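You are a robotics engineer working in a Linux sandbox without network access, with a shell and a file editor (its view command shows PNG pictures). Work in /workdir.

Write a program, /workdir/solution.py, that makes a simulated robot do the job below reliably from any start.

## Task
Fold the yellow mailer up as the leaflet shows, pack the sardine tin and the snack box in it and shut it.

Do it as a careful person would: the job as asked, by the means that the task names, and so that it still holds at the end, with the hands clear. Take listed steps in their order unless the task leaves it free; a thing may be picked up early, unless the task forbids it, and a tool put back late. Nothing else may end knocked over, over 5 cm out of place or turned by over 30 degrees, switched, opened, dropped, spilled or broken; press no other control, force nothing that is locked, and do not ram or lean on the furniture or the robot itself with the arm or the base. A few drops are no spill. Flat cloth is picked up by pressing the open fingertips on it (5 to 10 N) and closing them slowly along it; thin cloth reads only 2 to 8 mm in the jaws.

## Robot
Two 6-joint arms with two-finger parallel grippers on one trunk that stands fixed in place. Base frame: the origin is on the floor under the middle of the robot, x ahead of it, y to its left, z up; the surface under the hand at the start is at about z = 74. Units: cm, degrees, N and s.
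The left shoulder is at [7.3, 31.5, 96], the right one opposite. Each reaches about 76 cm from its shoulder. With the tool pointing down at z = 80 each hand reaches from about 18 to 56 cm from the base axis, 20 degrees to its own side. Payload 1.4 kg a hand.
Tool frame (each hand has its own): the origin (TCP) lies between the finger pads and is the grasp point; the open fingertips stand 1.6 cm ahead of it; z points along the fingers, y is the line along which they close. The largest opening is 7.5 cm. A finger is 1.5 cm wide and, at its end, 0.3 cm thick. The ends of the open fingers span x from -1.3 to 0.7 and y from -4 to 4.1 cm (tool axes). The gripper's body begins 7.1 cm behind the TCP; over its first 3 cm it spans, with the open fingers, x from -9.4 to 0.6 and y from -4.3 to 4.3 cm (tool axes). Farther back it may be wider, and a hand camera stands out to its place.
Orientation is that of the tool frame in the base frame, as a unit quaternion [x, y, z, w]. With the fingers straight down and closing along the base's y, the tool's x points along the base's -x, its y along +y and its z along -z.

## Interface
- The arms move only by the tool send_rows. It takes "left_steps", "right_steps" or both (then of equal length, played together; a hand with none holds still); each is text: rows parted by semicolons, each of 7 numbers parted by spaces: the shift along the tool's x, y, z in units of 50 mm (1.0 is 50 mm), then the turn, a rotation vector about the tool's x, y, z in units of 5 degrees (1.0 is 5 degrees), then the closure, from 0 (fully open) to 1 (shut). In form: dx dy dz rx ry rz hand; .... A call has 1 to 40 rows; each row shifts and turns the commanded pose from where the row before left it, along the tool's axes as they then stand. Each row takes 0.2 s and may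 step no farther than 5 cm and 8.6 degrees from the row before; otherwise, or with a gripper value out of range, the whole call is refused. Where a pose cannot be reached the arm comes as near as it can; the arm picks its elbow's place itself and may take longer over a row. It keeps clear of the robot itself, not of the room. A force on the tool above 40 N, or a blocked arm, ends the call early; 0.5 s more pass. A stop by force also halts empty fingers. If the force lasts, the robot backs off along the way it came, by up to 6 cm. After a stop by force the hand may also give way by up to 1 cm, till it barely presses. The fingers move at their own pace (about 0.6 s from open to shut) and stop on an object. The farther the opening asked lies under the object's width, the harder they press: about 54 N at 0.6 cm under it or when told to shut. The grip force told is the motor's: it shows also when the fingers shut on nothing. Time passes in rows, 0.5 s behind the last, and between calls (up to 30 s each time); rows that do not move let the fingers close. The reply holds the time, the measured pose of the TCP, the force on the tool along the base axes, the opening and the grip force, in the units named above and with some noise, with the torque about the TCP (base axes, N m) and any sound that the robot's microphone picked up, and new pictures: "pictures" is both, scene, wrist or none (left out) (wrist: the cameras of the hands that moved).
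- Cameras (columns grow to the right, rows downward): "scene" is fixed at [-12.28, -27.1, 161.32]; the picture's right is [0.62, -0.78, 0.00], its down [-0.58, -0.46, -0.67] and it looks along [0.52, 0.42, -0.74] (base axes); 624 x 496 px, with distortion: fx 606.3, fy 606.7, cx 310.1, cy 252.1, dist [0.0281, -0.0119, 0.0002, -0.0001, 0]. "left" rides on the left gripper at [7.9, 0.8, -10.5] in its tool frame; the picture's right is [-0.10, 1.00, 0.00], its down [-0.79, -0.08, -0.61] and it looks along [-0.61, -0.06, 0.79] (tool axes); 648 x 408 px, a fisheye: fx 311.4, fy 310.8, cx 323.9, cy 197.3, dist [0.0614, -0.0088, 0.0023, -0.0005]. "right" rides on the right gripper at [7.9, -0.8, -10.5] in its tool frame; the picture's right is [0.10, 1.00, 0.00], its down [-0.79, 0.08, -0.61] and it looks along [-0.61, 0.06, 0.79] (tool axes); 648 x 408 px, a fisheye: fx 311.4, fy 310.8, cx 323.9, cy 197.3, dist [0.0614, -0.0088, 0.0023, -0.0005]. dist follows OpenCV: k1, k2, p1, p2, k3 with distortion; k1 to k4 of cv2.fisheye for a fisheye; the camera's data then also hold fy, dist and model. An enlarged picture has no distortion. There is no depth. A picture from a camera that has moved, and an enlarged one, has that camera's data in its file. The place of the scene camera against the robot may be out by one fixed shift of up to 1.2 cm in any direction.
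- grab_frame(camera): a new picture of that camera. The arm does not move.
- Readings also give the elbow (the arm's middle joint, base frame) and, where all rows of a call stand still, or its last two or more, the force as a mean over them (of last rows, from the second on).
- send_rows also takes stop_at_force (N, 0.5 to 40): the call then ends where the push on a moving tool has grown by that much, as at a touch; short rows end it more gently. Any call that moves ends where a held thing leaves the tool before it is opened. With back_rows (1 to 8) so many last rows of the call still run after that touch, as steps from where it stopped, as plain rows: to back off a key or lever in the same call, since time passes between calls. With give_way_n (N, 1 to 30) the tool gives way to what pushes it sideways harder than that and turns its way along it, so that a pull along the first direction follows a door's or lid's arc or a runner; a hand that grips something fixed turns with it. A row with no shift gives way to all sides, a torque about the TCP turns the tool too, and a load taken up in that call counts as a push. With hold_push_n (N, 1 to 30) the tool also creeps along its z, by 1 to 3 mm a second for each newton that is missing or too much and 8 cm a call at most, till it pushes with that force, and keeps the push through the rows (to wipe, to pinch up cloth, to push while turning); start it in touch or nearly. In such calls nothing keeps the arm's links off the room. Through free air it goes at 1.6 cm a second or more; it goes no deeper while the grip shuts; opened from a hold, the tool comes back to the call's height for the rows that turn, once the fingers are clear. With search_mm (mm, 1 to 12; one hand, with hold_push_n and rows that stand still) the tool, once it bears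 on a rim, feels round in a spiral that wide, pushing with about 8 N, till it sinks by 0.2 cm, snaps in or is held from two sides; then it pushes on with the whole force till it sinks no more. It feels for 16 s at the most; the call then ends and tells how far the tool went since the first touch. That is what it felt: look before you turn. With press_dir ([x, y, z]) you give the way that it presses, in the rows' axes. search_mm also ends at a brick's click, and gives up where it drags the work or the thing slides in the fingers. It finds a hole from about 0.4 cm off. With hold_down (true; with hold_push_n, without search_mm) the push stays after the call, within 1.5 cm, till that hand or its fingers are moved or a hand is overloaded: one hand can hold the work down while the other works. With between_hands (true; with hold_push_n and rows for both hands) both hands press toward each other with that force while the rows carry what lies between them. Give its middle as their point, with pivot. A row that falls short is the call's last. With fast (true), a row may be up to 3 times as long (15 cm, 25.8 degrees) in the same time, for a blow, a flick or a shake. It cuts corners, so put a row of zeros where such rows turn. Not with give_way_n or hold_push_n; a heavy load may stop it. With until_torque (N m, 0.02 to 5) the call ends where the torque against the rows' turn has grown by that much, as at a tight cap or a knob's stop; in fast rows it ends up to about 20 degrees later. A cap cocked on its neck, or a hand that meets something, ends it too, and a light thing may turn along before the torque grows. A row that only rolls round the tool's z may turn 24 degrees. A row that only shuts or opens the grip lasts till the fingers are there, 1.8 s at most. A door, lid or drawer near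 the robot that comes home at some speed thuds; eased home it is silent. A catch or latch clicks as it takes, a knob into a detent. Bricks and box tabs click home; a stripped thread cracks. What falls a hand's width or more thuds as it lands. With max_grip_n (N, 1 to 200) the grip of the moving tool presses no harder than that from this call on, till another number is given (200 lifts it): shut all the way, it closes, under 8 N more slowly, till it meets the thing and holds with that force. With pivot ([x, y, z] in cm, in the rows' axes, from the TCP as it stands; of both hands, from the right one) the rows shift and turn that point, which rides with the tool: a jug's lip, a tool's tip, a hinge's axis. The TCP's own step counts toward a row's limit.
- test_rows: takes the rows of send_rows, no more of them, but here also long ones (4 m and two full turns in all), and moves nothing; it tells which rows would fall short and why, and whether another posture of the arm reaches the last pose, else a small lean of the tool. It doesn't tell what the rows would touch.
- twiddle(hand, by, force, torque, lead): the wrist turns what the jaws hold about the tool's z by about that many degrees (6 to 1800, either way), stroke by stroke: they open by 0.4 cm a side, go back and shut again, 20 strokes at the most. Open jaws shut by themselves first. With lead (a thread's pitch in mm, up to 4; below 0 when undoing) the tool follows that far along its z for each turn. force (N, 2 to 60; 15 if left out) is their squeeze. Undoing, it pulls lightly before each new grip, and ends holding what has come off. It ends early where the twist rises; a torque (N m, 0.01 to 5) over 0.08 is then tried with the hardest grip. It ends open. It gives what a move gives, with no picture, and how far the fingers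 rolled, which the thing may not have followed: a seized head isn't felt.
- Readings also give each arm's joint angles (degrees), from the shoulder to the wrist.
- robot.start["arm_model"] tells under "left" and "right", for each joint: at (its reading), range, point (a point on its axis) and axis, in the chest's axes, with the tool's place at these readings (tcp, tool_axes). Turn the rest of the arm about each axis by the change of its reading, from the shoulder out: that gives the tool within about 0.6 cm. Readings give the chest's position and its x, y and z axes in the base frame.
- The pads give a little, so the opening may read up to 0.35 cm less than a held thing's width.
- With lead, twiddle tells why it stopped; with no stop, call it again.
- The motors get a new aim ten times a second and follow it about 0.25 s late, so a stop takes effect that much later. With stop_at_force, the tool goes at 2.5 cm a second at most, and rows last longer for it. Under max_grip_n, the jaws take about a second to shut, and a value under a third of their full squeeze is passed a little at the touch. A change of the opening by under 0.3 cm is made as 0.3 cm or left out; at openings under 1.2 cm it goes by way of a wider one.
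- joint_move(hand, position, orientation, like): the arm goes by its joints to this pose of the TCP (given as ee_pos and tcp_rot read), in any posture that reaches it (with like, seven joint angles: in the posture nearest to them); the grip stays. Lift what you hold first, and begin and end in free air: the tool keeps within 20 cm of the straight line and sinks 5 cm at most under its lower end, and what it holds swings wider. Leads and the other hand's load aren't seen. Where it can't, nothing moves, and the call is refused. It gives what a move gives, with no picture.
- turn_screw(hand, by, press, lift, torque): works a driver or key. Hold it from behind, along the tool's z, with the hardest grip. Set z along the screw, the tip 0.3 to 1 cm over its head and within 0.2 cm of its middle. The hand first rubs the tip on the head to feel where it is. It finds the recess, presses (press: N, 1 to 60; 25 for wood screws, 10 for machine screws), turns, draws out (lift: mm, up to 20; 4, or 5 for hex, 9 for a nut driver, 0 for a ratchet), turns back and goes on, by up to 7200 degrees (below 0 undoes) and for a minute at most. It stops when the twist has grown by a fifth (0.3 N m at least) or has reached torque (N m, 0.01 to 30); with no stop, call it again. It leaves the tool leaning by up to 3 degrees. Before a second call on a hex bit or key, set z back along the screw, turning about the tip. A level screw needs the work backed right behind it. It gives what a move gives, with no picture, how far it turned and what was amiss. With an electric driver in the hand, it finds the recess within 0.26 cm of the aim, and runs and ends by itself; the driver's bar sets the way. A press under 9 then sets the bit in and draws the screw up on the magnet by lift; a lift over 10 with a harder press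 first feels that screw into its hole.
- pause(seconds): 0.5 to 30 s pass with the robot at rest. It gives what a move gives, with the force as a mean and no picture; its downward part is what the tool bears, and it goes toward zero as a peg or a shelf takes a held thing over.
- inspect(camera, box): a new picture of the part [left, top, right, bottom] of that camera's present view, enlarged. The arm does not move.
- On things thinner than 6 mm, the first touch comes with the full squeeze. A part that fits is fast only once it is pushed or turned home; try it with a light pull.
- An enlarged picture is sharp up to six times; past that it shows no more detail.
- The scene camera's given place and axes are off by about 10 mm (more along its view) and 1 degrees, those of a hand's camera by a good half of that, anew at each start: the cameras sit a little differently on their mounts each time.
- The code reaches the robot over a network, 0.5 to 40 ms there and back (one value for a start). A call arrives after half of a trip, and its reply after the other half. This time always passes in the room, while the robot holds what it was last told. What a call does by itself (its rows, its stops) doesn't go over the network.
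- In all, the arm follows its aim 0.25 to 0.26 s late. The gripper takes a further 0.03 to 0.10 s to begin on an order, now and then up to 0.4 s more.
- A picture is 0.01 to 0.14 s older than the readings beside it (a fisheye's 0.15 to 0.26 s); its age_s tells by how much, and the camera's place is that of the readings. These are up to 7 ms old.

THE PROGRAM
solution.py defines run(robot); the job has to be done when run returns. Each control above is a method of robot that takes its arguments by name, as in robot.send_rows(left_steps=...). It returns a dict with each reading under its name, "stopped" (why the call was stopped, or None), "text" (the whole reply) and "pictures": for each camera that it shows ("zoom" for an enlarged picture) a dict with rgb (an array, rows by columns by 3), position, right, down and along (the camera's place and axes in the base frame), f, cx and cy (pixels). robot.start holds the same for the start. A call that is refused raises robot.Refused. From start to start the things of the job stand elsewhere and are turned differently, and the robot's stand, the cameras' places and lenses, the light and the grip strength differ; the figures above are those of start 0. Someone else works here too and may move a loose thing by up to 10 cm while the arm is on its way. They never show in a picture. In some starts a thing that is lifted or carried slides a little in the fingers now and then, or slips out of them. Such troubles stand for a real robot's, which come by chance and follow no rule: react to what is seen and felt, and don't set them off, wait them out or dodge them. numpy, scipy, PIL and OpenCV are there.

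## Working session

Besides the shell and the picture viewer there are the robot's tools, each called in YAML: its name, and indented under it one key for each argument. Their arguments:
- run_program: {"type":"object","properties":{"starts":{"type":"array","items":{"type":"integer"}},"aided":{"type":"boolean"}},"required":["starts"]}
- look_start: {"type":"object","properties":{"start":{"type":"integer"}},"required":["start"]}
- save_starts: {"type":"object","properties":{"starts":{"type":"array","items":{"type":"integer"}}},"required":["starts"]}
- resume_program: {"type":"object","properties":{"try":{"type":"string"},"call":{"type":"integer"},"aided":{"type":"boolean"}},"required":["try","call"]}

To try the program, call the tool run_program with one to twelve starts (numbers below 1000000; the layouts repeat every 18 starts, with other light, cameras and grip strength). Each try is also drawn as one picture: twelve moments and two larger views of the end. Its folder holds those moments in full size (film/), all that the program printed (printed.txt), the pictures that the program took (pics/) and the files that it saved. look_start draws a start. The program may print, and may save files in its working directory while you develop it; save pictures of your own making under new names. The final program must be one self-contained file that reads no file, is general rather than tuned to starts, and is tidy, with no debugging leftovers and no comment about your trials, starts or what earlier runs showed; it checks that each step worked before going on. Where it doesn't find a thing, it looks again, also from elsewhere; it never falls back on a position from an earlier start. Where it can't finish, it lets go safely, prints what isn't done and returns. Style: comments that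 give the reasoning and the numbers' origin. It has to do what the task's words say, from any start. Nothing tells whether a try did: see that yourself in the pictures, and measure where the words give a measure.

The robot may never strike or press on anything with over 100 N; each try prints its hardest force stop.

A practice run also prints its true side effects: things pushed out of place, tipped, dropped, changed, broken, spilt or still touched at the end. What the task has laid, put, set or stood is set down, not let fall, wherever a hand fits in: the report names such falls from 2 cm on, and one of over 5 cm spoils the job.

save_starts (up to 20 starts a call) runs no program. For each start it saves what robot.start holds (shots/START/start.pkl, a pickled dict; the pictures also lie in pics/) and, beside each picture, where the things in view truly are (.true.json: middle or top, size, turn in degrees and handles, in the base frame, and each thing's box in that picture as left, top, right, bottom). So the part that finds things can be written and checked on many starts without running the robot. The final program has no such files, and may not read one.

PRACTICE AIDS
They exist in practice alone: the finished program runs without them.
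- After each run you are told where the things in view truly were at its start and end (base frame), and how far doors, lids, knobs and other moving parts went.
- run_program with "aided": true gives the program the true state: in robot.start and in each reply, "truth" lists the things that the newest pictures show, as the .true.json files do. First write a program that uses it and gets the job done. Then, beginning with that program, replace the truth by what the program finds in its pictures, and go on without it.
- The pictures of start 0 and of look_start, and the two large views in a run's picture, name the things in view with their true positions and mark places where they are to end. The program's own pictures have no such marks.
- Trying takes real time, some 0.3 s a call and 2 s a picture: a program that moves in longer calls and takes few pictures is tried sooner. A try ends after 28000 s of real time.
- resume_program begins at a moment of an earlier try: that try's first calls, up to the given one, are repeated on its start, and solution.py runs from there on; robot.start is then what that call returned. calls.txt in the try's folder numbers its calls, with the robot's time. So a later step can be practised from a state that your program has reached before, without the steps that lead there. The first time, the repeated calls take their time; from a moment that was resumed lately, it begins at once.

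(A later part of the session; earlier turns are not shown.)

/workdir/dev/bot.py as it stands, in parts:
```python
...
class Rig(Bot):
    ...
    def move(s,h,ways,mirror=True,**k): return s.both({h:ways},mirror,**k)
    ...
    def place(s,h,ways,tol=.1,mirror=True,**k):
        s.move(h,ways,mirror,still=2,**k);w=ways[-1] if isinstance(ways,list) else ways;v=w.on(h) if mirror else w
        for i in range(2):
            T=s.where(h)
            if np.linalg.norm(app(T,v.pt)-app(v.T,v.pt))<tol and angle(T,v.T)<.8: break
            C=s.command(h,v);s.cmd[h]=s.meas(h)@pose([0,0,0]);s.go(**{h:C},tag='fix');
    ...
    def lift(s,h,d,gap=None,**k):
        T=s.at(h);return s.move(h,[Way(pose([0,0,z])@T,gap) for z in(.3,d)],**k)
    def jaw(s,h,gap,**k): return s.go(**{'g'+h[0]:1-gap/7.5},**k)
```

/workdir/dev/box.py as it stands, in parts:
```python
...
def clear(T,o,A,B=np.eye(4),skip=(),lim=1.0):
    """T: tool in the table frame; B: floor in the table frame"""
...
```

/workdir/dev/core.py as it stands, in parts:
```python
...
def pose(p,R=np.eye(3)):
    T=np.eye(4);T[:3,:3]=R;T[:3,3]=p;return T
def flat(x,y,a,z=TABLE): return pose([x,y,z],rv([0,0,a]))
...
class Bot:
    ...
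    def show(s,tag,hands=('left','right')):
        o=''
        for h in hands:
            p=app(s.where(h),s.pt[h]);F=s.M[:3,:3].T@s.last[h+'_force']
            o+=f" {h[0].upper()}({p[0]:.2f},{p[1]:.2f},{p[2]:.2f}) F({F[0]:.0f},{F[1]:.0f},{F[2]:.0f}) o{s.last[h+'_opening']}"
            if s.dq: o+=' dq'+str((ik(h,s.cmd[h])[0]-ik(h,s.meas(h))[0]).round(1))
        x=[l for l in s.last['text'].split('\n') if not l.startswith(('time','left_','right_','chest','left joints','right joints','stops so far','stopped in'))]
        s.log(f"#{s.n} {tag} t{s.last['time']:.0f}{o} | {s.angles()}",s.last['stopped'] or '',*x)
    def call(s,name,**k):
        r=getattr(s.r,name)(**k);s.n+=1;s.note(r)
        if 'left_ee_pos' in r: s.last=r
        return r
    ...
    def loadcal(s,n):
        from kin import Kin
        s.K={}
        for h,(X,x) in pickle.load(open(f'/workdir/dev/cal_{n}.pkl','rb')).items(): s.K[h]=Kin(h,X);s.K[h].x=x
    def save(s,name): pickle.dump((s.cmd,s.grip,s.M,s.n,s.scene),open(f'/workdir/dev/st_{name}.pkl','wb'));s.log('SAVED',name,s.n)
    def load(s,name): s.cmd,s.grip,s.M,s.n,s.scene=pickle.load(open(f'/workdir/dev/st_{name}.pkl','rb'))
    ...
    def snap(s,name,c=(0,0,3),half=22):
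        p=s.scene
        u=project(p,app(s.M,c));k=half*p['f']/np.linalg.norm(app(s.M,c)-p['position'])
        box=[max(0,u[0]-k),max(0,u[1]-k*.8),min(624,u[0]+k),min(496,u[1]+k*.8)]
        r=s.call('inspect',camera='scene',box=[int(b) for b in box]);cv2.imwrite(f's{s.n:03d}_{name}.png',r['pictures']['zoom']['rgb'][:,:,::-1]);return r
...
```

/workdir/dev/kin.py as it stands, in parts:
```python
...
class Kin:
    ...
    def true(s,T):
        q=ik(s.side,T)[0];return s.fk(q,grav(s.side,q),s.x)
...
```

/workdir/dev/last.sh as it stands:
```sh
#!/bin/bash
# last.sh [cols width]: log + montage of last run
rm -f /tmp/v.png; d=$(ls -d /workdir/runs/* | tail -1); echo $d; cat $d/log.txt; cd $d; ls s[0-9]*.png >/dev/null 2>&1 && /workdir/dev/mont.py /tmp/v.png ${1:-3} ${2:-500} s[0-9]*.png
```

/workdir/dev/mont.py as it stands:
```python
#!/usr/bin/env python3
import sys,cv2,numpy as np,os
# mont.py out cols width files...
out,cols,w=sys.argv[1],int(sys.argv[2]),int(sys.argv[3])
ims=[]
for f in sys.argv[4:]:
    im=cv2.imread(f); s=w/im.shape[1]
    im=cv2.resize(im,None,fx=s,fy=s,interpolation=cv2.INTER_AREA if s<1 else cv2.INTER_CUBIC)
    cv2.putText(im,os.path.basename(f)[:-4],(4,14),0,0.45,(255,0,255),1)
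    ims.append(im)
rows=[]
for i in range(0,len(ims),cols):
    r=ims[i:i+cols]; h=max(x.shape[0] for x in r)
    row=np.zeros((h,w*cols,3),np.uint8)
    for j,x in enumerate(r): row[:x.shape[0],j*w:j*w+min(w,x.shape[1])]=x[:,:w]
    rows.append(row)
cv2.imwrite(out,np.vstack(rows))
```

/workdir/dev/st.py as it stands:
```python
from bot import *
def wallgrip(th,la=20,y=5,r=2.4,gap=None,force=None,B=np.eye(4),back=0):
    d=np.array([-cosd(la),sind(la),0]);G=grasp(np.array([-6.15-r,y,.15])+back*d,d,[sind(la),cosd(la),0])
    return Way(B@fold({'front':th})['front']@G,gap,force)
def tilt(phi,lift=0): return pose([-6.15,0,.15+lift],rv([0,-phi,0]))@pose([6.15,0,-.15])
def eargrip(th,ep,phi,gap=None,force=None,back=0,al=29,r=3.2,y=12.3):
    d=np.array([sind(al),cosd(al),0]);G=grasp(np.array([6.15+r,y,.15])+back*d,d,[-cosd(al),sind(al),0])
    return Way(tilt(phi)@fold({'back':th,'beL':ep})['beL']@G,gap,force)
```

```bash
cd /workdir; cat dev/kin.py dev/vis.py dev/lib0.py dev/p2.py dev/p3.py dev/p4.py; ls start0/pics runs | head -60; cat runs/034*/log.txt
```

```text
from core import *
from vis import *
SAG=np.array([0,.09,.08,.83,1.5,.7])
def chain(side,q):
    T=pose([6,30 if side=='left' else -30,96]);ax=[]
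    for off,a,ang in(([0,0,0],2,q[0]),([2,0,0],1,q[1]),([0,0,26.4],1,q[2]-13.76),([0,0,25.22],1,q[3]+13.76),([0,0,7.4],0,-q[4]),([0,0,0],2,q[5])):
        c,s=np.cos(np.radians(ang)),np.sin(np.radians(ang));S=np.eye(4);i,j=(a+1)%3,(a+2)%3;S[i,i]=S[j,j]=c;S[j,i]=s;S[i,j]=-s;S[:3,3]=off
        T=T@S;ax.append((T[:3,3],T[:3,a]*(-1 if a==0 else 1)))
    return T@pose([4.44,0,16.64]),ax
def grav(side,q):
    T,ax=chain(side,q);ms=[(1,(ax[1][0]+ax[2][0])/2,1.2),(2,(ax[2][0]+ax[3][0])/2,.9),(3,(ax[3][0]+ax[4][0])/2,.45),(5,app(T,[-4,0,-11]),.8)]
    return np.array([sum(m*((c-o)[1]*a[0]-(c-o)[0]*a[1]) for k,c,m in ms if k>=j) for j,(o,a) in enumerate(ax)])*-.098
def tw(x): return pose(x[:3],rv(x[3:]))
def untw(T): return np.r_[T[:3,3],Rot.from_matrix(T[:3,:3]).as_rotvec(degrees=True)]
PRIOR0=np.r_[np.zeros(6),np.zeros(6),[0,0,0,0,-1.4,0],SAG]
PRIORS=np.r_[[1.5]*6,[.5]*3,[.9]*3,[.5]*3,[.7]*3,[1e-3,.03,.04,.15,.3,.3]]
class Kin:
    def __init__(s,side,X): s.side=side;s.X=X;s.x=PRIOR0.copy();s.B=pose([6,30 if side=='left' else -30,92])
    def fk(s,q,g,x): return s.B@tw(x[12:18])@inv(s.B)@chain(s.side,q+x[:6]+x[18:]*(g-[0,11,6,0,0,0]))[0]
    def true(s,T):
        q=ik(s.side,T)[0];return s.fk(q,grav(s.side,q),s.x)
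    def read(s,W):
        T=W
        for i in range(3): T=T@inv(s.true(T))@W
        return T
    def mount(s,x=None): return s.X@tw((s.x if x is None else x)[6:12])
    def cam(s,T): return s.true(T)@s.mount()
def fingertips(pics,X,opening):
    g=np.percentile([p['rgb'][...,1] for p in pics],75,axis=0).astype(np.float32);out=[]
    for sg in(1,-1):
        P=np.array([.65,sg*(opening/2+.1),1.55]);u=project(withpose(pics[0],X),P).round().astype(int)
        w=cv2.resize(g[u[1]-32:u[1]+40,u[0]-34:u[0]+34],None,fx=6,fy=6,interpolation=cv2.INTER_LINEAR)
        lo,hi=np.percentile(w[-40:],15),np.median(w[:60]);n,L=cv2.connectedComponents((w<(lo+hi)/2).astype(np.uint8))
        m=L==np.bincount(L[-1][L[-1]>0]).argmax();y=np.where(m.any(1))[0][0];x=np.where(m[y:y+12])[1].mean()
        out.append((P,np.array([u[0]-34+(x+.5)/6-.5,u[1]-32+y/6-.5])))
    return out
def calibrate(K,obs,tips,pic,Ms,fixM=False):
    """obs: (hand, read pose, camera pose in the blank frame, set)"""
    H=list(K);pre=[]
    for h,T,C,k in obs: q=ik(h,T)[0];pre.append((q,grav(h,q)))
    def res(z):
        xs={h:z[24*i:24*i+24] for i,h in enumerate(H)};m=z[24*len(H):].reshape(-1,3);r=[]
        MM=[M@flat(*a,0) for M,a in zip(Ms,m)];mt={h:K[h].mount(xs[h]) for h in H}
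        for (h,T,C,k),(q,g) in zip(obs,pre):
            d=untw(inv(K[h].fk(q,g,xs[h]))@MM[k]@C@inv(mt[h]));r.append(d/[.06,.06,.06,.15,.15,.15])
        for h in H:
            r.append((xs[h]-PRIOR0)/PRIORS)
            for P,u in tips.get(h,[]): r.append((project(withpose(pic[h],mt[h]),P)-u)/.4)
        r.append(m.ravel()*(1000 if fixM else .1))
        return np.concatenate(r)
    o=least_squares(res,np.r_[np.concatenate([K[h].x for h in H]),np.zeros(3*len(Ms))],loss='soft_l1',f_scale=3,max_nfev=12)
    for i,h in enumerate(H): K[h].x=o.x[24*i:24*i+24]
    return [M@flat(*a,0) for M,a in zip(Ms,o.x[24*len(H):].reshape(-1,3))],o.fun
if __name__=='__main__':
    import sys,glob,time
    np.set_printoptions(suppress=True,linewidth=200,precision=2)
    for d in sys.argv[1:]:
        D=pickle.load(open(d+'/fit.pkl','rb'));M=np.load(d+'/M.npy');K={};tips={};pic={}
        for h in('left','right'):
            L=[pickle.load(open(f,'rb')) for f in sorted(glob.glob(d+f'/s*_{h[0]}.pkl'))]
            X=inv(L[0][1])@campose(L[0][0]);K[h]=Kin(h,X);tips[h]=fingertips([l[0] for l in L[::2]],X,L[0][2][h+'_opening']);pic[h]=L[0][0]
        obs=[(h,T,inv(M)@C,0) for h,T,C0,C,n,e,_ in D if n>70 and e<.3]
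        t=time.time();_,f=calibrate(K,obs,tips,pic,[M],True);r=f[:6*len(obs)].reshape(-1,6);print(time.time()-t,r.std(0))
        for h in K: print(h,K[h].x)
        print(f[6*len(obs):][24:28],f[6*len(obs):][52:56])
        pickle.dump({h:(K[h].X,K[h].x) for h in K},open('/workdir/dev/cal_'+d.split('start')[1]+'.pkl','wb'))
import numpy as np, cv2
from scipy.ndimage import map_coordinates
from scipy.optimize import least_squares
from scipy.spatial.transform import Rotation as Rot
from lib0 import project
HALF=[(-11.31,0),(-11.45,.55),(-11.85,.95),(-12.4,1.1),(-12.4,10.05),(-12.19,10.05),(-11.96,13.25),(-10.6,15.71),(-6.85,15.71),(-6.47,15.35),(-6.47,10.05),
(-6.3,10.9),(-6.3,16.66),(-5.87,16.7),(-5.85,17.3),(-5.55,23.37),(-4.5,23.37),(-2,23.37),(2,23.37),(4.5,23.37),(5.59,23.37),(5.89,17.3),(5.87,16.7),(6.3,16.66),(6.3,10.9),
(6.47,10.05),(6.47,15.35),(6.85,15.71),(10.66,15.71),(12.04,13.25),(12.25,10.05),(12.44,10.05),(12.44,9.25),(12.7,9.25),(12.9,10.15),(13.29,11.03),(13.99,11.91),(15.04,12.86),(16.49,13.85),(17.8,14.59),(21.88,14.59),(23.74,9.28),(24.45,9.26),(24.45,8.76),(28.0,8.75),(28.75,8.57),(29.49,8.09),(29.93,7.4),(30.12,6.65),(30.12,0)]
def samples(half=HALF,d=0.6):
    P=[];N=[];I=[]
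    for i,(a,b) in enumerate(zip(half,half[1:])):
        a=np.array(a);b=np.array(b);L=np.linalg.norm(b-a)
        if L<0.55: continue
        n=np.array([-(b-a)[1],(b-a)[0]])/L
        for t in np.linspace(0,1,max(1,int(L/d))+2)[1:-1]:
            p=a+t*(b-a)
            if 6<abs(p[0])<6.6 and 10<p[1]<15.9: continue
            if p[1]>23.4 and 1.8<abs(p[0])<4.7: continue
            for s in(1,-1): P.append([p[0],s*p[1],.3]);N.append([n[0],s*n[1],0]);I.append(i)
    return np.array(P),np.array(N),np.array(I)
def campose(p):
    T=np.eye(4);T[:3,:3]=Rot.from_matrix(np.array([p['right'],p['down'],p['along']]).T).as_matrix();T[:3,3]=p['position'];return T
def withpose(p,T): return dict(p,position=T[:3,3],right=T[:3,0],down=T[:3,1],along=T[:3,2])
def twist(x):
    T=np.eye(4);T[:3,:3]=Rot.from_rotvec(x[3:]).as_matrix();T[:3,3]=x[:3];return T
def edges(pic,C,P,N,reach):
    p=withpose(pic,C);rgb=pic['rgb'].astype(np.float32);Y=cv2.GaussianBlur(rgb[...,0]-rgb[...,2],(0,0),0.7)
    u=project(p,P);n=project(p,P+0.05*N)-u;tg=project(p,P+0.05*np.cross(N,[0,0,1]))-u
    m=np.c_[-tg[:,1],tg[:,0]];m*=np.sign((m*n).sum(1))[:,None];n=m/np.linalg.norm(m,axis=1)[:,None]
    s=np.arange(-reach-4,reach+4.01,.5);q=u[:,None]+s[None,:,None]*n[:,None]
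    v=map_coordinates(Y,[q[...,1],q[...,0]],order=1,cval=np.nan);G=map_coordinates(rgb[...,1],[q[...,1],q[...,0]],order=1,cval=0)
    g=np.nan_to_num(v[:,6:-10]-v[:,10:-6],nan=-1);g=g*(G[:,16:]>0.42*G[:,:-16])*(v[:,:-16]>50)*(v[:,16:]<0.3*v[:,:-16])
    k=np.clip(g.argmax(1),1,g.shape[1]-2);i=np.arange(len(P));a,b,c=g[i,k-1],g[i,k],g[i,k+1]
    ok=(b>22)&(a>0)&(c>0)&(b>=a)&(b>=c)&((P-C[:3,3])@C[:3,2]>0)
    t=s[8:-8][k]+0.25*(a-c)/np.where(ok,a-2*b+c-1e-6,1)
    return u+t[:,None]*n,n,ok
def fitcam(pic,C,reaches=(30,15,6,3),S=samples()):
    P,N,_=S
    for reach in reaches:
        e,n,ok=edges(pic,C,P,N,reach)
        f=lambda x:np.r_[((project(withpose(pic,C@twist(x)),P[ok])-e[ok])*n[ok]).sum(1),x*[.3,.3,.3,5,5,5]]
        o=least_squares(f,np.zeros(6),loss='cauchy',f_scale=max(.5,reach/6));C=C@twist(o.x)
    r=o.fun[:-6]
    return C,int(ok.sum()),float(np.median(np.abs(r))),(e,n,ok,r)
import numpy as np, cv2
def project(pic, P):
    P=np.asarray(P,float); d=P-pic['position']
    x,y,z=d@np.asarray(pic['right']),d@np.asarray(pic['down']),d@np.asarray(pic['along'])
    k=pic.get('dist'); fy=pic.get('fy',pic['f'])
    if pic.get('model')=='fisheye':
        r=np.hypot(x,y)+1e-9; t=np.arctan2(r,z); t2=t*t
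        s=t*(1+t2*(k[0]+t2*(k[1]+t2*(k[2]+t2*k[3]))))/r
        a,b=x*s,y*s
    else:
        a,b=x/z,y/z
        if k is not None:
            r2=a*a+b*b; s=1+r2*(k[0]+r2*(k[1]+r2*k[4]))
            a,b=a*s+2*k[2]*a*b+k[3]*(r2+2*a*a),b*s+k[2]*(r2+2*b*b)+2*k[3]*a*b
    return np.stack([pic['f']*a+pic['cx'],fy*b+pic['cy']],-1)
from box import *
np.set_printoptions(suppress=True,linewidth=200,precision=1)
def ear(al,th,r=3.0,y=11.3):
    A={'back':th}
    G=grasp([6.15+r,-y,.15],[sind(al),-cosd(al),0],[-cosd(al),-sind(al),0])
    return fold(A)['back']@G,A
def front(la,th,r=3.,y=-3):
    A={'front':th};G=grasp([-6.15-r,y,.15],[-cosd(la),-sind(la),0],[sind(la),-cosd(la),0])
    return fold(A)['front']@G,A
def scan(Ts,hs,xs,ys):
    for h in hs:
        print('  h%4d'%h,' | '.join(' '.join(f"{max(-99,min(ik('right',flat(x,y,h)@T)[1] for T in Ts)):3.0f}/{min(body('right',flat(x,y,h)@T) for T in Ts[:1]+Ts[-1:]):2.0f}" for x in xs) for y in ys))
if __name__=='__main__':
  for al in(40,50):
    print('ear',al,clear(ear(al,142)[0],.3,{'back':142,'front':83},skip=('beR','back','wingR','lid'),lim=2),clear(ear(al,40)[0],5,{'back':40,'front':83},skip=('beR','back','wingR','lid'),lim=2))
    scan([ear(al,t)[0] for t in(40,60,90,120,142)],(-15,-30,-45,-60),(35,40,45,50),(-8,0,8))
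  for la in(0,15,30):
    print('front',la)
    scan([front(la,t)[0] for t in(45,90,120,142)],(0,-15,-30,-45,-60),(30,35,40,45),(-10,0,10))
from box import *
from p2 import scan
def ear(al,th,ep,r=3.0,y=12.):
    A={'back':th,'beR':ep,'wingR':ep*.85,'front':85}
    G=grasp([6.15+r,-y,.15],[sind(al),-cosd(al),0],[-cosd(al),-sind(al),0])
    return fold(A)['beR']@G,A
for al,r,y in((25,3,11.8),(32,3.3,12.3),(38,3.3,13)):
    print('al',al)
    K=[(40,20),(65,10),(90,0),(115,-12),(142,-20)]
    for k in K:
        T,A=ear(al,*k,r,y);print('  ',k,clear(T,.3,A,skip=('beR','back','wingR','lid'),lim=2.5))
    scan([ear(al,*k,r,y)[0] for k in K],(0,-15,-30,-45),(35,40,45,50),(-8,0,8))
from bot import *
P=np.load('true_pose.npy')
O=lambda t,la:rv([0,t,0])@rv([-la,0,0])@ori(-90)
def m(h,M,T): return ik(h,M@mir(T,h))[1]
for n,(x,y,a) in enumerate(P):
    M=flat(x,y,np.degrees(a));o=f'{n:2d} {x:.0f},{y:.0f},{np.degrees(a):.0f}\t'
    for h in('left','right'):
        o+=' | '+h[0]
        for y0 in(3,7):
            o+=f'  y{y0}:'
            for t,la in((28,0),(50,10),(50,20),(50,30)):
                o+=f"{max(-99,min(m(h,M,at([-6,y0,-3],O(u,la),[.65,3,1.6])) for u in(-3,t))):4.0f}"
        o+=f" b{body(h,M@mir(at([-5.4,5,0],O(-3,10),[.1,3.75,1.6]),h)):.0f}"
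    print(o)
runs:
002_start0
003_start9
004_start15
005_start15
006_start15
007_start1
007_start15
008_start9
009_start2
010_start17
011_start9
012_start1
012_start15
013_start1
014_start15
015_start15
016_start15
017_start15
018_start15
019_start15
020_start15
021_start15
022_start15
023_start15
024_start15
025_start15
026_start15
027_start15
028_start15
029_start15
030_start15
031_start15
032_start15
033_start15
034_start15

start0/pics:
000_left.json
000_left.png
000_right.json
000_right.png
000_scene.json
000_scene.png
#51 up t90 L(-9.88,2.99,2.75) F(0,0,-1) o7.5 | FW=65 M=[38.3, -0.5, 74.2],12,t0 
#52 over t91 L(-6.67,5.11,2.53) F(-0,-2,-1) o7.5 | FW=65 M=[38.3, -0.5, 74.2],12,t0 
#53 fix t92 L(-6.49,5.06,2.54) F(-1,1,1) o7.5 | FW=65 M=[38.3, -0.5, 74.2],12,t0 
#54 close t93 L(-6.02,4.73,2.82) F(-0,-0,0) o0.22 | FW=81 M=[38.8, -0.5, 74.2],13,t0 
#55 t100 t94 L(-5.38,4.61,2.68) F(-1,-1,5) o0.22 | FW=98 M=[38.7, -0.6, 74.1],12,t0 
#56 t120 t96 L(-4.70,4.60,2.39) F(-3,2,6) o0.22 | FW=119 M=[38.7, -0.6, 74.1],12,t0 
#57 t135 t97 L(-4.18,4.66,2.06) F(-4,3,8) o0.22 | FW=134 M=[38.6, -0.6, 74.1],12,t0 
#58 t143 t98 L(-3.79,4.73,1.90) F(-8,4,9) o0.22 | FW=140 LFE=-4 RFE=-4 M=[38.8, -0.6, 74.1],11,t0 
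#60 held t124 L(-3.76,4.74,1.88) F(-2,-0,7) o0.22 R(-4.07,-37.53,18.06) F(-0,-0,0) o7.5 | FW=140 LFE=-9 RFE=-9 M=[38.8, -0.6, 74.1],11,t0 
#61 back t127 L(-6.19,4.65,2.82) F(2,-4,-0) o0.22 | FW=85 LFE=-1 RFE=-1 M=[38.6, -0.6, 74.2],12,t0 
#62 lift t128 L(-7.50,5.25,4.97) F(1,-2,-1) o0.22 | FW=57 LFE=-1 RFE=-1 M=[38.1, 0.0, 76.1],12,t4 
#63 carry t130 L(-7.59,5.09,5.07) F(4,-4,-2) o0.22 | FW=57 LFE=-1 RFE=-1 M=[39.9, 2.3, 76.2],-17,t4 
#64 down t132 L(-7.37,4.92,2.48) F(-0,-1,2) o0.22 | FW=60 LFE=-1 RFE=-1 M=[40.1, 2.0, 74.2],-17,t0 
#65 fix t132 L(-7.15,4.73,2.42) F(-2,1,4) o0.22 | FW=60 LFE=-1 RFE=-1 M=[40.3, 1.8, 74.2],-18,t0 
#66 fix t133 L(-7.12,4.74,2.42) F(-2,2,4) o0.22 | FW=59 LFE=-1 RFE=-1 M=[40.3, 1.8, 74.2],-18,t0 
SAVED c 68
yellow mailer [ 0.35 -0.1   0.2 ]
back wall [ 9.68 -0.01  0.2 ]
right back ear [  9.61 -12.75   0.2 ]
Traceback (most recent call last):
  File "solution.py", line 5, in run
    try: exp.run(robot)
         ~~~~~~~^^^^^^^
  File "/workdir/dev/exp.py", line 19, in run
    b.move(g,[eargrip(0,15,20,7.5,back=14)],tag='near');b.cam(g,'r');b.snap('near',(5,0,5),28)
    ~~~~~~^^^^^^^^^^^^^^^^^^^^^^^^^^^^^^^^^^^^^^^^^^^^^
  File "/workdir/dev/bot.py", line 24, in move
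    def move(s,h,ways,mirror=True,**k): return s.both({h:ways},mirror,**k)
                                               ~~~~~~^^^^^^^^^^^^^^^^^^^^^
  File "/workdir/dev/bot.py", line 30, in both
    return s.go(**a,**k)
           ~~~~^^^^^^^^^
  File "/workdir/dev/core.py", line 69, in go
    if m<0.5: raise Exception(f'LIMIT {h} {tag} {q.round()} {m:.0f}')
              ^^^^^^^^^^^^^^^^^^^^^^^^^^^^^^^^^^^^^^^^^^^^^^^^^^^^^^^
Exception: LIMIT right near [-15.  70.  49. 101.  62. -53.] -13
```

View /workdir/start0/pics/000_scene.png

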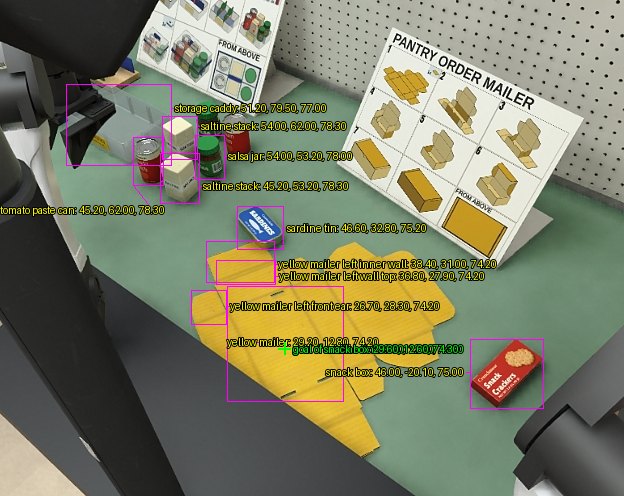

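```bash
cd /workdir/dev
cat >> st.py <<'E'
def rolled(psi): return pose([6.15,0,.15],rv([0,psi,0]))@pose([-6.15,0,-.15])
E
cat > p5.py <<'E'
from st import *
np.set_printoptions(suppress=True,linewidth=200,precision=1)
path=[(0,88),(30,65),(60,50),(90,40),(120,30),(148,20)]
for la in(0,20,35,48):
    print('la',la,[clear(wallgrip(f,la,5,B=rolled(p)).T,.3,{'front':f,'back':p},rolled(p),skip=('front','feL'),lim=2) for p,f in(path[0],path[-1])])
    for H in(-15,0,15,30,45,60):
        print('  h%4d'%H,' | '.join(' '.join(f"{max(-99,min(ik('left',flat(x,y,H)@wallgrip(f,la,5,B=rolled(p)).T)[1] for p,f in path)):3.0f}" for x in(30,34,38,42)) for y in(-10,-3,4,11)))
E
python p5.py
```

```text
la 0 [{}, {}]
  h -15 -99 -99 -99 -99 | -99 -99 -99 -99 | -99 -99 -99 -99 | -99 -99 -99 -99
  h   0 -99 -99 -99 -99 | -99 -99 -99 -99 | -99 -99 -99 -99 | -99 -99 -99 -99
  h  15 -99 -99 -99 -99 | -99 -99 -99 -99 | -99 -99 -99 -99 | -99 -99 -99 -99
  h  30 -99 -99 -99 -99 | -99 -99 -99 -99 | -99 -99 -99 -99 | -99 -99 -99 -99
  h  45 -53 -92 -99 -99 | -50 -81 -99 -99 | -52 -78 -99 -99 | -54 -84 -99 -99
  h  60 -13 -34 -40 -78 | -21 -40 -46 -77 | -27 -49 -50 -83 | -37 -52 -58 -97
la 20 [{}, {}]
  h -15 -99 -99 -99 -99 | -99 -99 -99 -99 | -99 -99 -99 -99 | -99 -99 -99 -99
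  h   0 -99 -99 -99 -99 | -99 -99 -99 -99 | -99 -99 -99 -99 | -99 -99 -99 -99
  h  15 -99 -99 -99 -99 | -99 -99 -99 -99 | -99 -99 -99 -99 | -99 -99 -99 -99
  h  30 -84 -99 -99 -99 | -73 -99 -99 -99 | -68 -99 -99 -99 | -73 -99 -99 -99
  h  45 -18 -33 -68 -99 | -30 -43 -69 -99 | -41 -48 -75 -99 | -51 -52 -88 -99
  h  60  10  10  10  10 |   9   1  -9 -30 |  -8 -17 -31 -41 | -20 -31 -48 -52
la 35 [{'floor': '1.9@+h0x1'}, {}]
  h -15 -99 -99 -99 -99 | -99 -99 -99 -99 | -99 -99 -99 -99 | -99 -99 -99 -99
  h   0 -99 -99 -99 -99 | -99 -99 -99 -99 | -99 -99 -99 -99 | -99 -99 -99 -99
  h  15 -99 -99 -99 -99 | -99 -99 -99 -99 | -99 -99 -99 -99 | -99 -99 -99 -99
  h  30 -30 -71 -99 -99 | -42 -71 -99 -99 | -48 -74 -99 -99 | -52 -83 -99 -99
  h  45   8   8   8 -21 |   3  -9 -28 -53 | -18 -33 -42 -71 | -32 -48 -53 -91
  h  60  13  12  12  12 |   8   8   8   8 |  11   8   4  -2 |  -8 -14 -22 -39
la 48 [{'floor': '1.8@+h0x1'}, {'floor': '1.9@+h0x1'}]
  h -15 -99 -99 -99 -99 | -99 -99 -99 -99 | -99 -99 -99 -99 | -99 -99 -99 -99
  h   0 -99 -99 -99 -99 | -99 -99 -99 -99 | -99 -99 -99 -99 | -99 -99 -99 -99
  h  15 -78 -99 -99 -99 | -74 -99 -99 -99 | -71 -99 -99 -99 | -76 -99 -99 -99
  h  30   6   6 -25 -70 | -10 -28 -61 -99 | -38 -43 -76 -99 | -50 -53 -91 -99
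  h  45  12  11  11  10 |   6   6   6   6 |   5  -0  -9 -22 | -18 -28 -42 -52
  h  60  -2   8  17  22 |  11  11  12  13 |   7   6   6   6 |   5   5   6   7
```

```bash
cd /workdir; cat dev/top.py; python -c "
import json,glob
for n in range(18):
    T={}
    for f in glob.glob(f'shots/{n}/**/*.true.json',recursive=True):
        d=json.load(open(f)); d=d if isinstance(d,list) else d.get('things',d)
        for t in d: T[t['name']]=t
    print(n,[(k[:5],t.get('centre') or t.get('top'),t.get('yaw')) for k,t in T.items() if k in('sardine tin','snack box')])
"; cat runs/033*/log.txt | tail -22
```

```text
import pickle,numpy as np,cv2,json
from lib0 import project
T=[]
for n in range(18):
    s=pickle.load(open(f'/workdir/shots/{n}/start.pkl','rb'));p=s['pictures']['scene']
    k=2.6;xs=np.arange(90,5,-1/k);ys=np.arange(62,-62,-1/k)
    P=np.stack([*np.meshgrid(xs,ys,indexing='ij'),np.full((len(xs),len(ys)),74.)],-1);u=project(p,P).astype(np.float32)
    im=cv2.remap(p['rgb'],u[...,0],u[...,1],cv2.INTER_LINEAR)[:,:,::-1].copy()
    for x in(20,40,60,80): cv2.line(im,(0,int((90-x)*k)),(im.shape[1],int((90-x)*k)),(255,255,255),1)
    for y in(-40,-20,0,20,40): cv2.line(im,(int((62-y)*k),0),(int((62-y)*k),im.shape[0]),(255,255,255),1)
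    cv2.putText(im,str(n),(3,20),0,.7,(255,0,255),2);T.append(im)
T+=[T[0]*0]*2
cv2.imwrite('/tmp/v.png',np.vstack([np.hstack(T[i:i+5]) for i in range(0,20,5)]))
0 [('sardi', [46.6, 32.8, 75.2], -108.0), ('snack', [46.0, -20.1, 75.0], -10.0)]
1 [('sardi', [54.8, 18.3, 75.0], -156.0), ('snack', [62.7, -32.1, 75.0], -28.0)]
2 [('sardi', [53.8, 22.5, 75.0], 56.0), ('snack', [46.4, -26.1, 75.0], 81.0)]
3 [('sardi', [58.8, 21.6, 75.0], 63.0), ('snack', [46.9, -27.2, 75.0], 46.0)]
4 [('sardi', [45.8, 15.1, 75.3], -86.0), ('snack', [53.3, -36.1, 75.0], -92.0)]
5 [('sardi', [49.4, 14.5, 75.0], 140.0), ('snack', [70.7, -37.0, 75.0], 70.0)]
6 [('sardi', [39.8, 31.7, 75.0], 64.0), ('snack', [52.8, -30.7, 75.0], 51.0)]
7 [('sardi', [57.1, 37.5, 75.0], -31.0), ('snack', [43.3, -29.8, 75.3], 29.0)]
8 [('sardi', [52.4, 30.3, 75.0], -83.0), ('snack', [56.5, -20.6, 75.0], -22.0)]
9 [('sardi', [41.4, 32.3, 75.3], -33.0), ('snack', [48.3, -22.7, 75.0], -152.0)]
10 [('sardi', [46.8, 24.5, 75.2], 48.0), ('snack', [55.6, -14.3, 75.0], -112.0)]
11 [('sardi', [49.7, 37.9, 75.0], -22.0), ('snack', [25.4, -26.3, 75.0], 37.0)]
12 [('sardi', [43.9, 23.3, 75.2], 142.0), ('snack', [55.3, -25.0, 75.0], 114.0)]
13 [('sardi', [59.8, 37.2, 75.0], -148.0), ('snack', [44.6, -26.7, 75.0], 133.0)]
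14 [('sardi', [32.7, 20.1, 75.0], -96.0), ('snack', [64.4, -41.6, 75.0], -166.0)]
15 [('sardi', [54.1, 31.5, 75.0], -29.0), ('snack', [59.5, -28.3, 75.0], 142.0)]
16 [('sardi', [52.9, 29.9, 75.0], -66.0), ('snack', [56.2, -22.5, 75.0], 56.0)]
17 [('sardi', [36.1, 34.5, 75.0], 97.0), ('snack', [49.1, -30.4, 75.2], -89.0)]
#28 press t47 L(-5.82,3.47,-0.18) F(1,-1,25) o7.5 | FW=14 M=[38.6, -0.6, 74.2],12,t0 
#29 close t52 L(-5.65,3.43,-0.11) F(0,-2,24) o6.23 | FW=14 M=[38.5, -0.6, 74.2],12,t0 
x -6.282991930255465
#30 t10 t53 L(-6.37,3.51,-0.04) F(-2,1,24) o6.2 | FW=25 M=[38.5, -0.6, 74.2],12,t0 
#31 t20 t54 L(-6.48,3.45,0.09) F(-1,-1,24) o5.83 | FW=34 M=[38.5, -0.5, 74.2],12,t0 
#32 t30 t56 L(-6.52,3.29,0.31) F(-2,-4,21) o5.77 | FW=44 M=[38.5, -0.5, 74.1],12,t0 
#33 t40 t57 L(-6.52,3.31,0.43) F(-4,2,18) o5.74 | FW=54 M=[38.5, -0.5, 74.1],12,t0 
#34 t48 t58 L(-6.45,3.29,0.52) F(-3,1,16) o5.74 | FW=63 M=[38.5, -0.5, 74.1],12,t0 
#37 back t65 L(-6.39,3.35,0.40) F(2,-1,10) o7.47 | FW=30 M=[38.5, -0.5, 74.2],12,t0 
#38 ease t66 L(-6.17,3.34,0.54) F(-2,4,1) o7.47 | FW=30 M=[38.5, -0.5, 74.2],12,t0 
#39 over t67 L(-5.33,3.15,0.91) F(1,-1,-2) o7.47 | FW=30 M=[38.5, -0.5, 74.2],12,t0 
#40 fix t67 L(-5.32,2.94,1.12) F(1,-1,0) o7.47 | FW=30 M=[38.5, -0.5, 74.2],12,t0 
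#41 fix t68 L(-5.47,2.96,1.17) F(1,-0,-0) o7.47 | FW=30 M=[38.5, -0.5, 74.2],12,t0 
#42 press t71 L(-5.83,3.49,-0.14) F(1,-1,25) o7.47 | FW=30 M=[38.5, -0.5, 74.2],12,t0 
#43 close t77 L(-4.82,3.38,0.12) F(3,-1,24) o4.28 | FW=46 M=[38.2, -0.5, 74.2],12,t0 
x -6.42703630490442
#44 t20 t78 L(-6.04,3.45,0.03) F(-2,-0,24) o3.19 | FW=78 M=[38.2, -0.5, 74.1],12,t0 
#45 t40 t80 L(-5.71,3.41,-0.21) F(-2,2,15) o1.95 | FW=107 M=[38.2, -0.5, 74.1],12,t0 
#46 t48 t81 L(-5.81,3.36,-0.22) F(-4,2,15) o1.98 | FW=114 M=[38.2, -0.5, 74.1],12,t0 
#49 back t88 L(-6.26,3.25,0.36) F(1,-2,11) o7.5 | FW=65 M=[38.3, -0.5, 74.2],12,t0 
#50 ease t88 L(-6.26,3.36,0.54) F(2,-3,1) o7.5 | FW=65 M=[38.3, -0.5, 74.2],12,t0 
SAVED b 50
```

```bash
cd /workdir/dev; cat > exp.py <<'E'
from st import *
def run(robot):
    b=Rig(robot);b.load('b');b.loadcal(15);h='left';g='right';b.box();la=40
    G=lambda th,**k:wallgrip(th,la,5,**k)
    b.lift(h,2,tag='up')
    b.place(h,G(80,gap=7.5),tag='over')
    b.jaw(h,0,max_grip_n=200,tag='close');b.box()
    b.move(h,G(85,B=pose([0,0,1])),tag='lift')
    b.M=flat(35.5,-3,35);b.move(h,G(85,B=pose([0,0,1])),tag='carry',step=2,turn=5)
    b.M=flat(37,-4,57);b.move(h,G(85,B=pose([0,0,1])),tag='carry',step=2,turn=5)
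    b.place(h,G(88),tag='down');b.save('d')
    b.snap('a',(5,0,5),28)
    for p,f,N in((15,90,3),(30,95,4),(45,100,5),(60,100,6),(75,92,8),(90,78,9),(105,63,9),(120,48,8),(135,33,7),(148,22,6)):
        b.move(h,G(f,B=rolled(p),force=[0,0,-N]),step=1.5,turn=4,tag=f'p{p}')
        if p in(45,90,148): b.snap(f'p{p}',(8,0,5),25)
    b.call('pause',seconds=30);b.show('held',(h,));b.save('e')
    for p,f,N in((120,40,3),(100,50,2),(88,55,1)): b.move(h,G(f,B=rolled(p),force=[0,0,-N]),step=1.5,turn=4,tag=f'r{p}')
    b.snap('r',(8,0,5),25)
    for p,f in((70,55),(50,55),(25,65),(0,90)): b.move(h,G(f,B=rolled(p)),step=1.5,turn=4,tag=f'r{p}')
    b.snap('end',(4,0,8),28);b.call('pause',seconds=20);b.show('rest',(h,));b.save('f')
E
```

```text
(no output)
```

resume_program:
  try: "033_start15"
  call: 50
  aided: true

```text
start 15: the program ran to its end; ended at 172 s after 35 calls; force stops 0; side effects: mailer front is still touched; mailer left inner is still touched; picture: runs/035_start15/film.png
truly, at the start (base frame, cm): yellow mailer middle [41.2, 0.2, 74.1], turned -81.0 degrees; sardine tin middle [54.1, 31.5, 75.0], turned -29.0 degrees; yellow mailer inside top [41.6, 0.2, 74.3], turned -81.0 degrees; snack box middle [59.5, -28.3, 75.0], turned 142.0 degrees; saltine stack middle [50.2, 48.2, 78.3], turned -83.0 degrees; tomato paste can middle [50.2, 57.0, 78.3], turned -83.0 degrees; saltine stack middle [59.0, 57.0, 78.3], turned -97.0 degrees; salsa jar middle [59.0, 48.2, 78.0], turned -97.0 degrees; drying sachet pack middle [54.2, -51.0, 79.2], turned -83.0 degrees; storage caddy middle [56.2, 74.5, 77.0], turned -90.0 degrees; yellow mailer left inner wall middle [38.1, 20.4, 74.1], turned to 0.0 degrees (shut 90.0, open 0.0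); tomato paste can middle [67.8, 48.2, 78.3], turned -97.0 degrees; salsa jar middle [67.8, 57.0, 78.0], turned -83.0 degrees; yellow mailer right inner wall middle [44.4, -20.0, 74.1], turned to 0.0 degrees (shut 90.0, open 0.0); yellow mailer left wall top middle [38.6, 17.0, 74.1], turned to 0.0 degrees (shut 90.0, open 0.0); yellow mailer right front ear middle [34.1, -13.8, 74.1], turned to -0.0 degrees (shut 90.0, open 0.0)
truly, at the end (base frame, cm): yellow mailer middle [37.9, -2.1, 77.2], turned -33.0 degrees; sardine tin middle [65.1, 43.5, 75.0], turned -33.0 degrees; yellow mailer inside top [38.2, -1.8, 77.3], turned -33.0 degrees; snack box middle [59.5, -28.3, 75.0], turned 142.0 degrees; yellow mailer front wall middle [34.8, -7.3, 81.9], turned to 74.8 degrees (shut 90.0, open 0.0); yellow mailer left front ear middle [23.9, -0.7, 82.2], turned to -8.8 degrees (shut 90.0, open 0.0); yellow mailer left outer wall middle [26.7, 5.3, 78.1], turned to 7.5 degrees (shut 90.0, open 0.0); yellow mailer left wall top middle [23.9, 7.2, 78.6], turned to 3.8 degrees (shut 90.0, open 0.0); yellow mailer left inner wall middle [21.2, 9.2, 79.6], turned to 3.3 degrees (shut 90.0, open 0.0); yellow mailer back wall middle [42.8, 5.6, 75.4], turned to 9.0 degrees (shut 90.0, open 0.0); yellow mailer left back ear middle [32.1, 12.3, 75.9], turned to 0.0 degrees (shut 90.0, open 0.0); yellow mailer right front ear middle [45.2, -14.5, 81.3], turned to -8.8 degrees (shut 90.0, open 0.0); yellow mailer right outer wall middle [49.3, -9.5, 76.8], turned to 0.0 degrees (shut 90.0, open 0.0); drying sachet pack middle [54.2, -51.0, 79.2], turned -83.0 degrees; yellow mailer right wall top middle [52.2, -11.3, 76.7], turned to -0.0 degrees (shut 90.0, open 0.0); yellow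 mailer right back ear middle [53.5, -1.5, 75.1], turned to 1.3 degrees (shut 90.0, open 0.0)
truly, parts that move: yellow mailer left inner wall turns from 90 (shut) to 0 (open) degrees: 0 at the start, -1.9 to 3.3 on the way, 3.3 at the end; yellow mailer right inner wall turns from 90 (shut) to 0 (open) degrees: 0 at the start, 0 to 0 on the way, 0 at the end; yellow mailer left wall top turns from 90 (shut) to 0 (open) degrees: 0 at the start, -2.3 to 3.8 on the way, 3.8 at the end; yellow mailer right front ear turns from 90 (shut) to 0 (open) degrees: -0 at the start, -20.2 to -0 on the way, -8.8 at the end; yellow mailer front wall turns from 90 (shut) to 0 (open) degrees: 65.2 at the start, 65.2 to 145.1 on the way, 74.8 at the end; yellow mailer left front ear turns from 90 (shut) to 0 (open) degrees: 0 at the start, -20.2 to 0 on the way, -8.8 at the end; yellow mailer left outer wall turns from 90 (shut) to 0 (open) degrees: 0.1 at the start, -6.7 to 7.5 on the way, 7.5 at the end; yellow mailer right outer wall turns from 90 (shut) to 0 (open) degrees: 0.1 at the start, -0.3 to 0.1 on the way, 0 at the end
```

```bash
cd /workdir; dev/last.sh 3 480
```

```text
/workdir/runs/035_start15
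#51 up t90 L(-9.89,2.94,2.76) F(-0,0,-1) o7.5 | FW=65 M=[38.3, -0.5, 74.2],12,t0 
#52 over t91 L(-6.51,5.12,2.48) F(-0,-2,-1) o7.5 | FW=65 M=[38.3, -0.5, 74.2],12,t0 
#53 fix t92 L(-6.62,5.04,2.51) F(1,-1,-0) o7.5 | FW=65 M=[38.3, -0.5, 74.2],12,t0 
#54 close t93 L(-6.35,4.81,2.77) F(-1,-0,0) o0.22 | FW=79 M=[38.5, -0.5, 74.2],12,t0 
#55 lift t94 L(-6.28,4.83,3.77) F(-1,0,-2) o0.22 | BW=2 FW=80 M=[38.5, -0.5, 74.7],12,t4 
#56 carry t95 L(-6.38,4.88,3.82) F(1,3,0) o0.22 | BW=2 FW=81 M=[35.5, -3.0, 74.8],35,t4 
#57 carry t96 L(-4.18,8.69,3.81) F(2,0,-0) o0.22 | BW=2 FW=81 M=[35.5, -3.1, 74.8],35,t4  left hand out of reach, approached as far as the arm can: row 1 (row 1: the arm would meet the robot's body; short by 0.8 cm and 4.0 degrees)
#58 down t97 L(-4.18,8.69,3.81) F(1,0,-0) o0.22 | BW=2 FW=81 M=[35.5, -3.1, 74.8],35,t4  left hand out of reach, approached as far as the arm can: row 1 (row 1: the arm would meet the robot's body; short by 1.2 cm and 6.0 degrees)
#59 fix t98 L(-4.18,8.69,3.81) F(2,1,0) o0.22 | BW=2 FW=81 M=[35.5, -3.1, 74.8],35,t4  left hand out of reach, approached as far as the arm can: row 1 (row 1: the arm would meet the robot's body; short by 1.1 cm and 6.0 degrees)
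#60 fix t98 L(-4.19,8.69,3.81) F(0,1,-0) o0.22 | BW=2 FW=81 M=[35.5, -3.1, 74.8],35,t4  left hand out of reach, approached as far as the arm can: row 1 (row 1: the arm would meet the robot's body; short by 1.2 cm and 6.0 degrees)
SAVED d 60
#62 p15 t99 L(-4.19,8.69,3.81) F(1,1,-1) o0.22 | BW=2 FW=81 M=[35.5, -3.1, 74.8],35,t4  left hand out of reach, approached as far as the arm can: row 1 (row 1: the arm would meet the robot's body; short by 0.3 cm and 4.0 degrees)
#63 p30 t101 L(-3.20,7.86,4.57) F(-1,-2,-1) o0.22 | BW=4 FW=97 M=[35.9, -1.8, 75.3],46,t6  left hand out of reach, approached as far as the arm can: row 7 (row 7: the arm would meet the robot's body; short by 0.3 cm and 4.0 degrees)
#64 p45 t104 L(0.30,6.55,7.36) F(-1,3,3) o0.22 | BW=7 FW=128 LIW=-2 LOW=-7 LWT=-2 L=5 M=[37.6, 0.6, 77.8],57,t15 
#66 p60 t105 L(2.56,5.84,8.98) F(-2,-1,-1) o0.22 | BW=10 FW=136 LFE=-1 LIW=-1 L=8 RFE=-1 M=[39.0, 1.7, 79.2],58,t23 
#67 p75 t106 L(5.36,5.56,9.68) F(0,-0,4) o0.22 | BW=14 FW=138 LFE=-4 LIW=-1 L=11 RFE=-4 M=[40.6, 3.7, 79.7],58,t28 
#68 p90 t107 L(8.74,5.39,9.84) F(-2,-1,-2) o0.22 | BW=14 FW=138 LFE=-5 LIW=-1 L=11 RFE=-5 M=[42.6, 6.5, 79.8],59,t28 
#70 p105 t108 L(12.08,5.13,9.18) F(-2,1,2) o0.22 | BW=13 FW=139 LFE=-6 LIW=-1 L=11 RFE=-6 M=[44.7, 9.3, 79.4],60,t26 
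#71 p120 t110 L(15.18,4.98,7.99) F(-3,0,1) o0.22 | BW=13 FW=139 LFE=-6 LIW=-1 L=10 RBE=1 RFE=-6 M=[46.6, 11.8, 78.4],60,t24 
#72 p135 t111 L(17.69,4.81,6.42) F(-3,1,2) o0.22 | BW=13 FW=141 LFE=-8 LIW=-1 L=8 RBE=1 RFE=-8 M=[48.4, 13.7, 77.3],58,t21 
#73 p148 t112 L(19.35,4.73,5.27) F(-5,3,8) o0.22 | BW=20 FW=144 LFE=-13 LIW=-1 RBE=1 RFE=-13 M=[49.4, 15.0, 76.3],57,t20 
#75 held t142 L(19.39,4.73,4.99) F(-2,1,4) o0.22 | BW=19 FW=145 LFE=-20 LIW=-1 RBE=1 RFE=-20 M=[49.4, 15.0, 76.2],57,t19 
SAVED e 75
#76 r120 t144 L(15.14,5.27,9.59) F(2,-3,-2) o0.22 | BW=13 FW=135 LFE=-9 LIW=-1 L=4 RBE=1 RFE=-9 M=[46.5, 12.0, 79.9],58,t23 
#77 r100 t145 L(10.87,5.27,12.01) F(2,-1,-1) o0.22 | BW=12 FW=123 LFE=-9 LIW=-1 L=4 RBE=1 RFE=-9 M=[44.2, 8.5, 81.7],58,t26 
#78 r88 t146 L(8.10,5.25,12.86) F(2,-3,-1) o0.22 | BW=12 FW=116 LFE=-9 LIW=-1 L=4 RBE=1 RFE=-9 M=[42.9, 6.2, 82.2],57,t27 
#80 r70 t148 L(3.54,5.30,13.04) F(0,0,-1) o0.22 | BW=10 FW=100 LFE=-9 LIW=-1 RBE=1 RFE=-9 M=[40.8, 2.8, 82.1],57,t25 
#81 r50 t150 L(-0.94,5.30,11.52) F(0,-3,-1) o0.22 | BW=9 FW=85 LFE=-9 LIW=-1 RBE=1 RFE=-9 M=[38.9, -0.2, 80.6],57,t21 
#82 r25 t151 L(-3.84,5.07,7.69) F(2,2,-0) o0.22 | BW=9 FW=75 LFE=-9 LIW=3 LOW=7 LWT=4 RBE=1 RFE=-9 M=[38.0, -2.1, 77.4],57,t15 
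#83 r0 t152 L(-3.99,5.02,7.54) F(2,-0,-0) o0.22 | BW=9 FW=75 LFE=-9 LIW=3 LOW=8 LWT=4 RBE=1 RFE=-9 M=[38.0, -2.1, 77.2],57,t14  left hand out of reach, approached as far as the arm can: row 1 (row 1: the arm would meet the robot's body; short by 1.1 cm and 0.0 degrees)
#85 rest t172 L(-4.02,5.03,7.52) F(1,-0,0) o0.22 | BW=9 FW=75 LFE=-9 LIW=3 LOW=8 LWT=4 RBE=1 RFE=-9 M=[37.9, -2.1, 77.2],57,t14 
SAVED f 85
```

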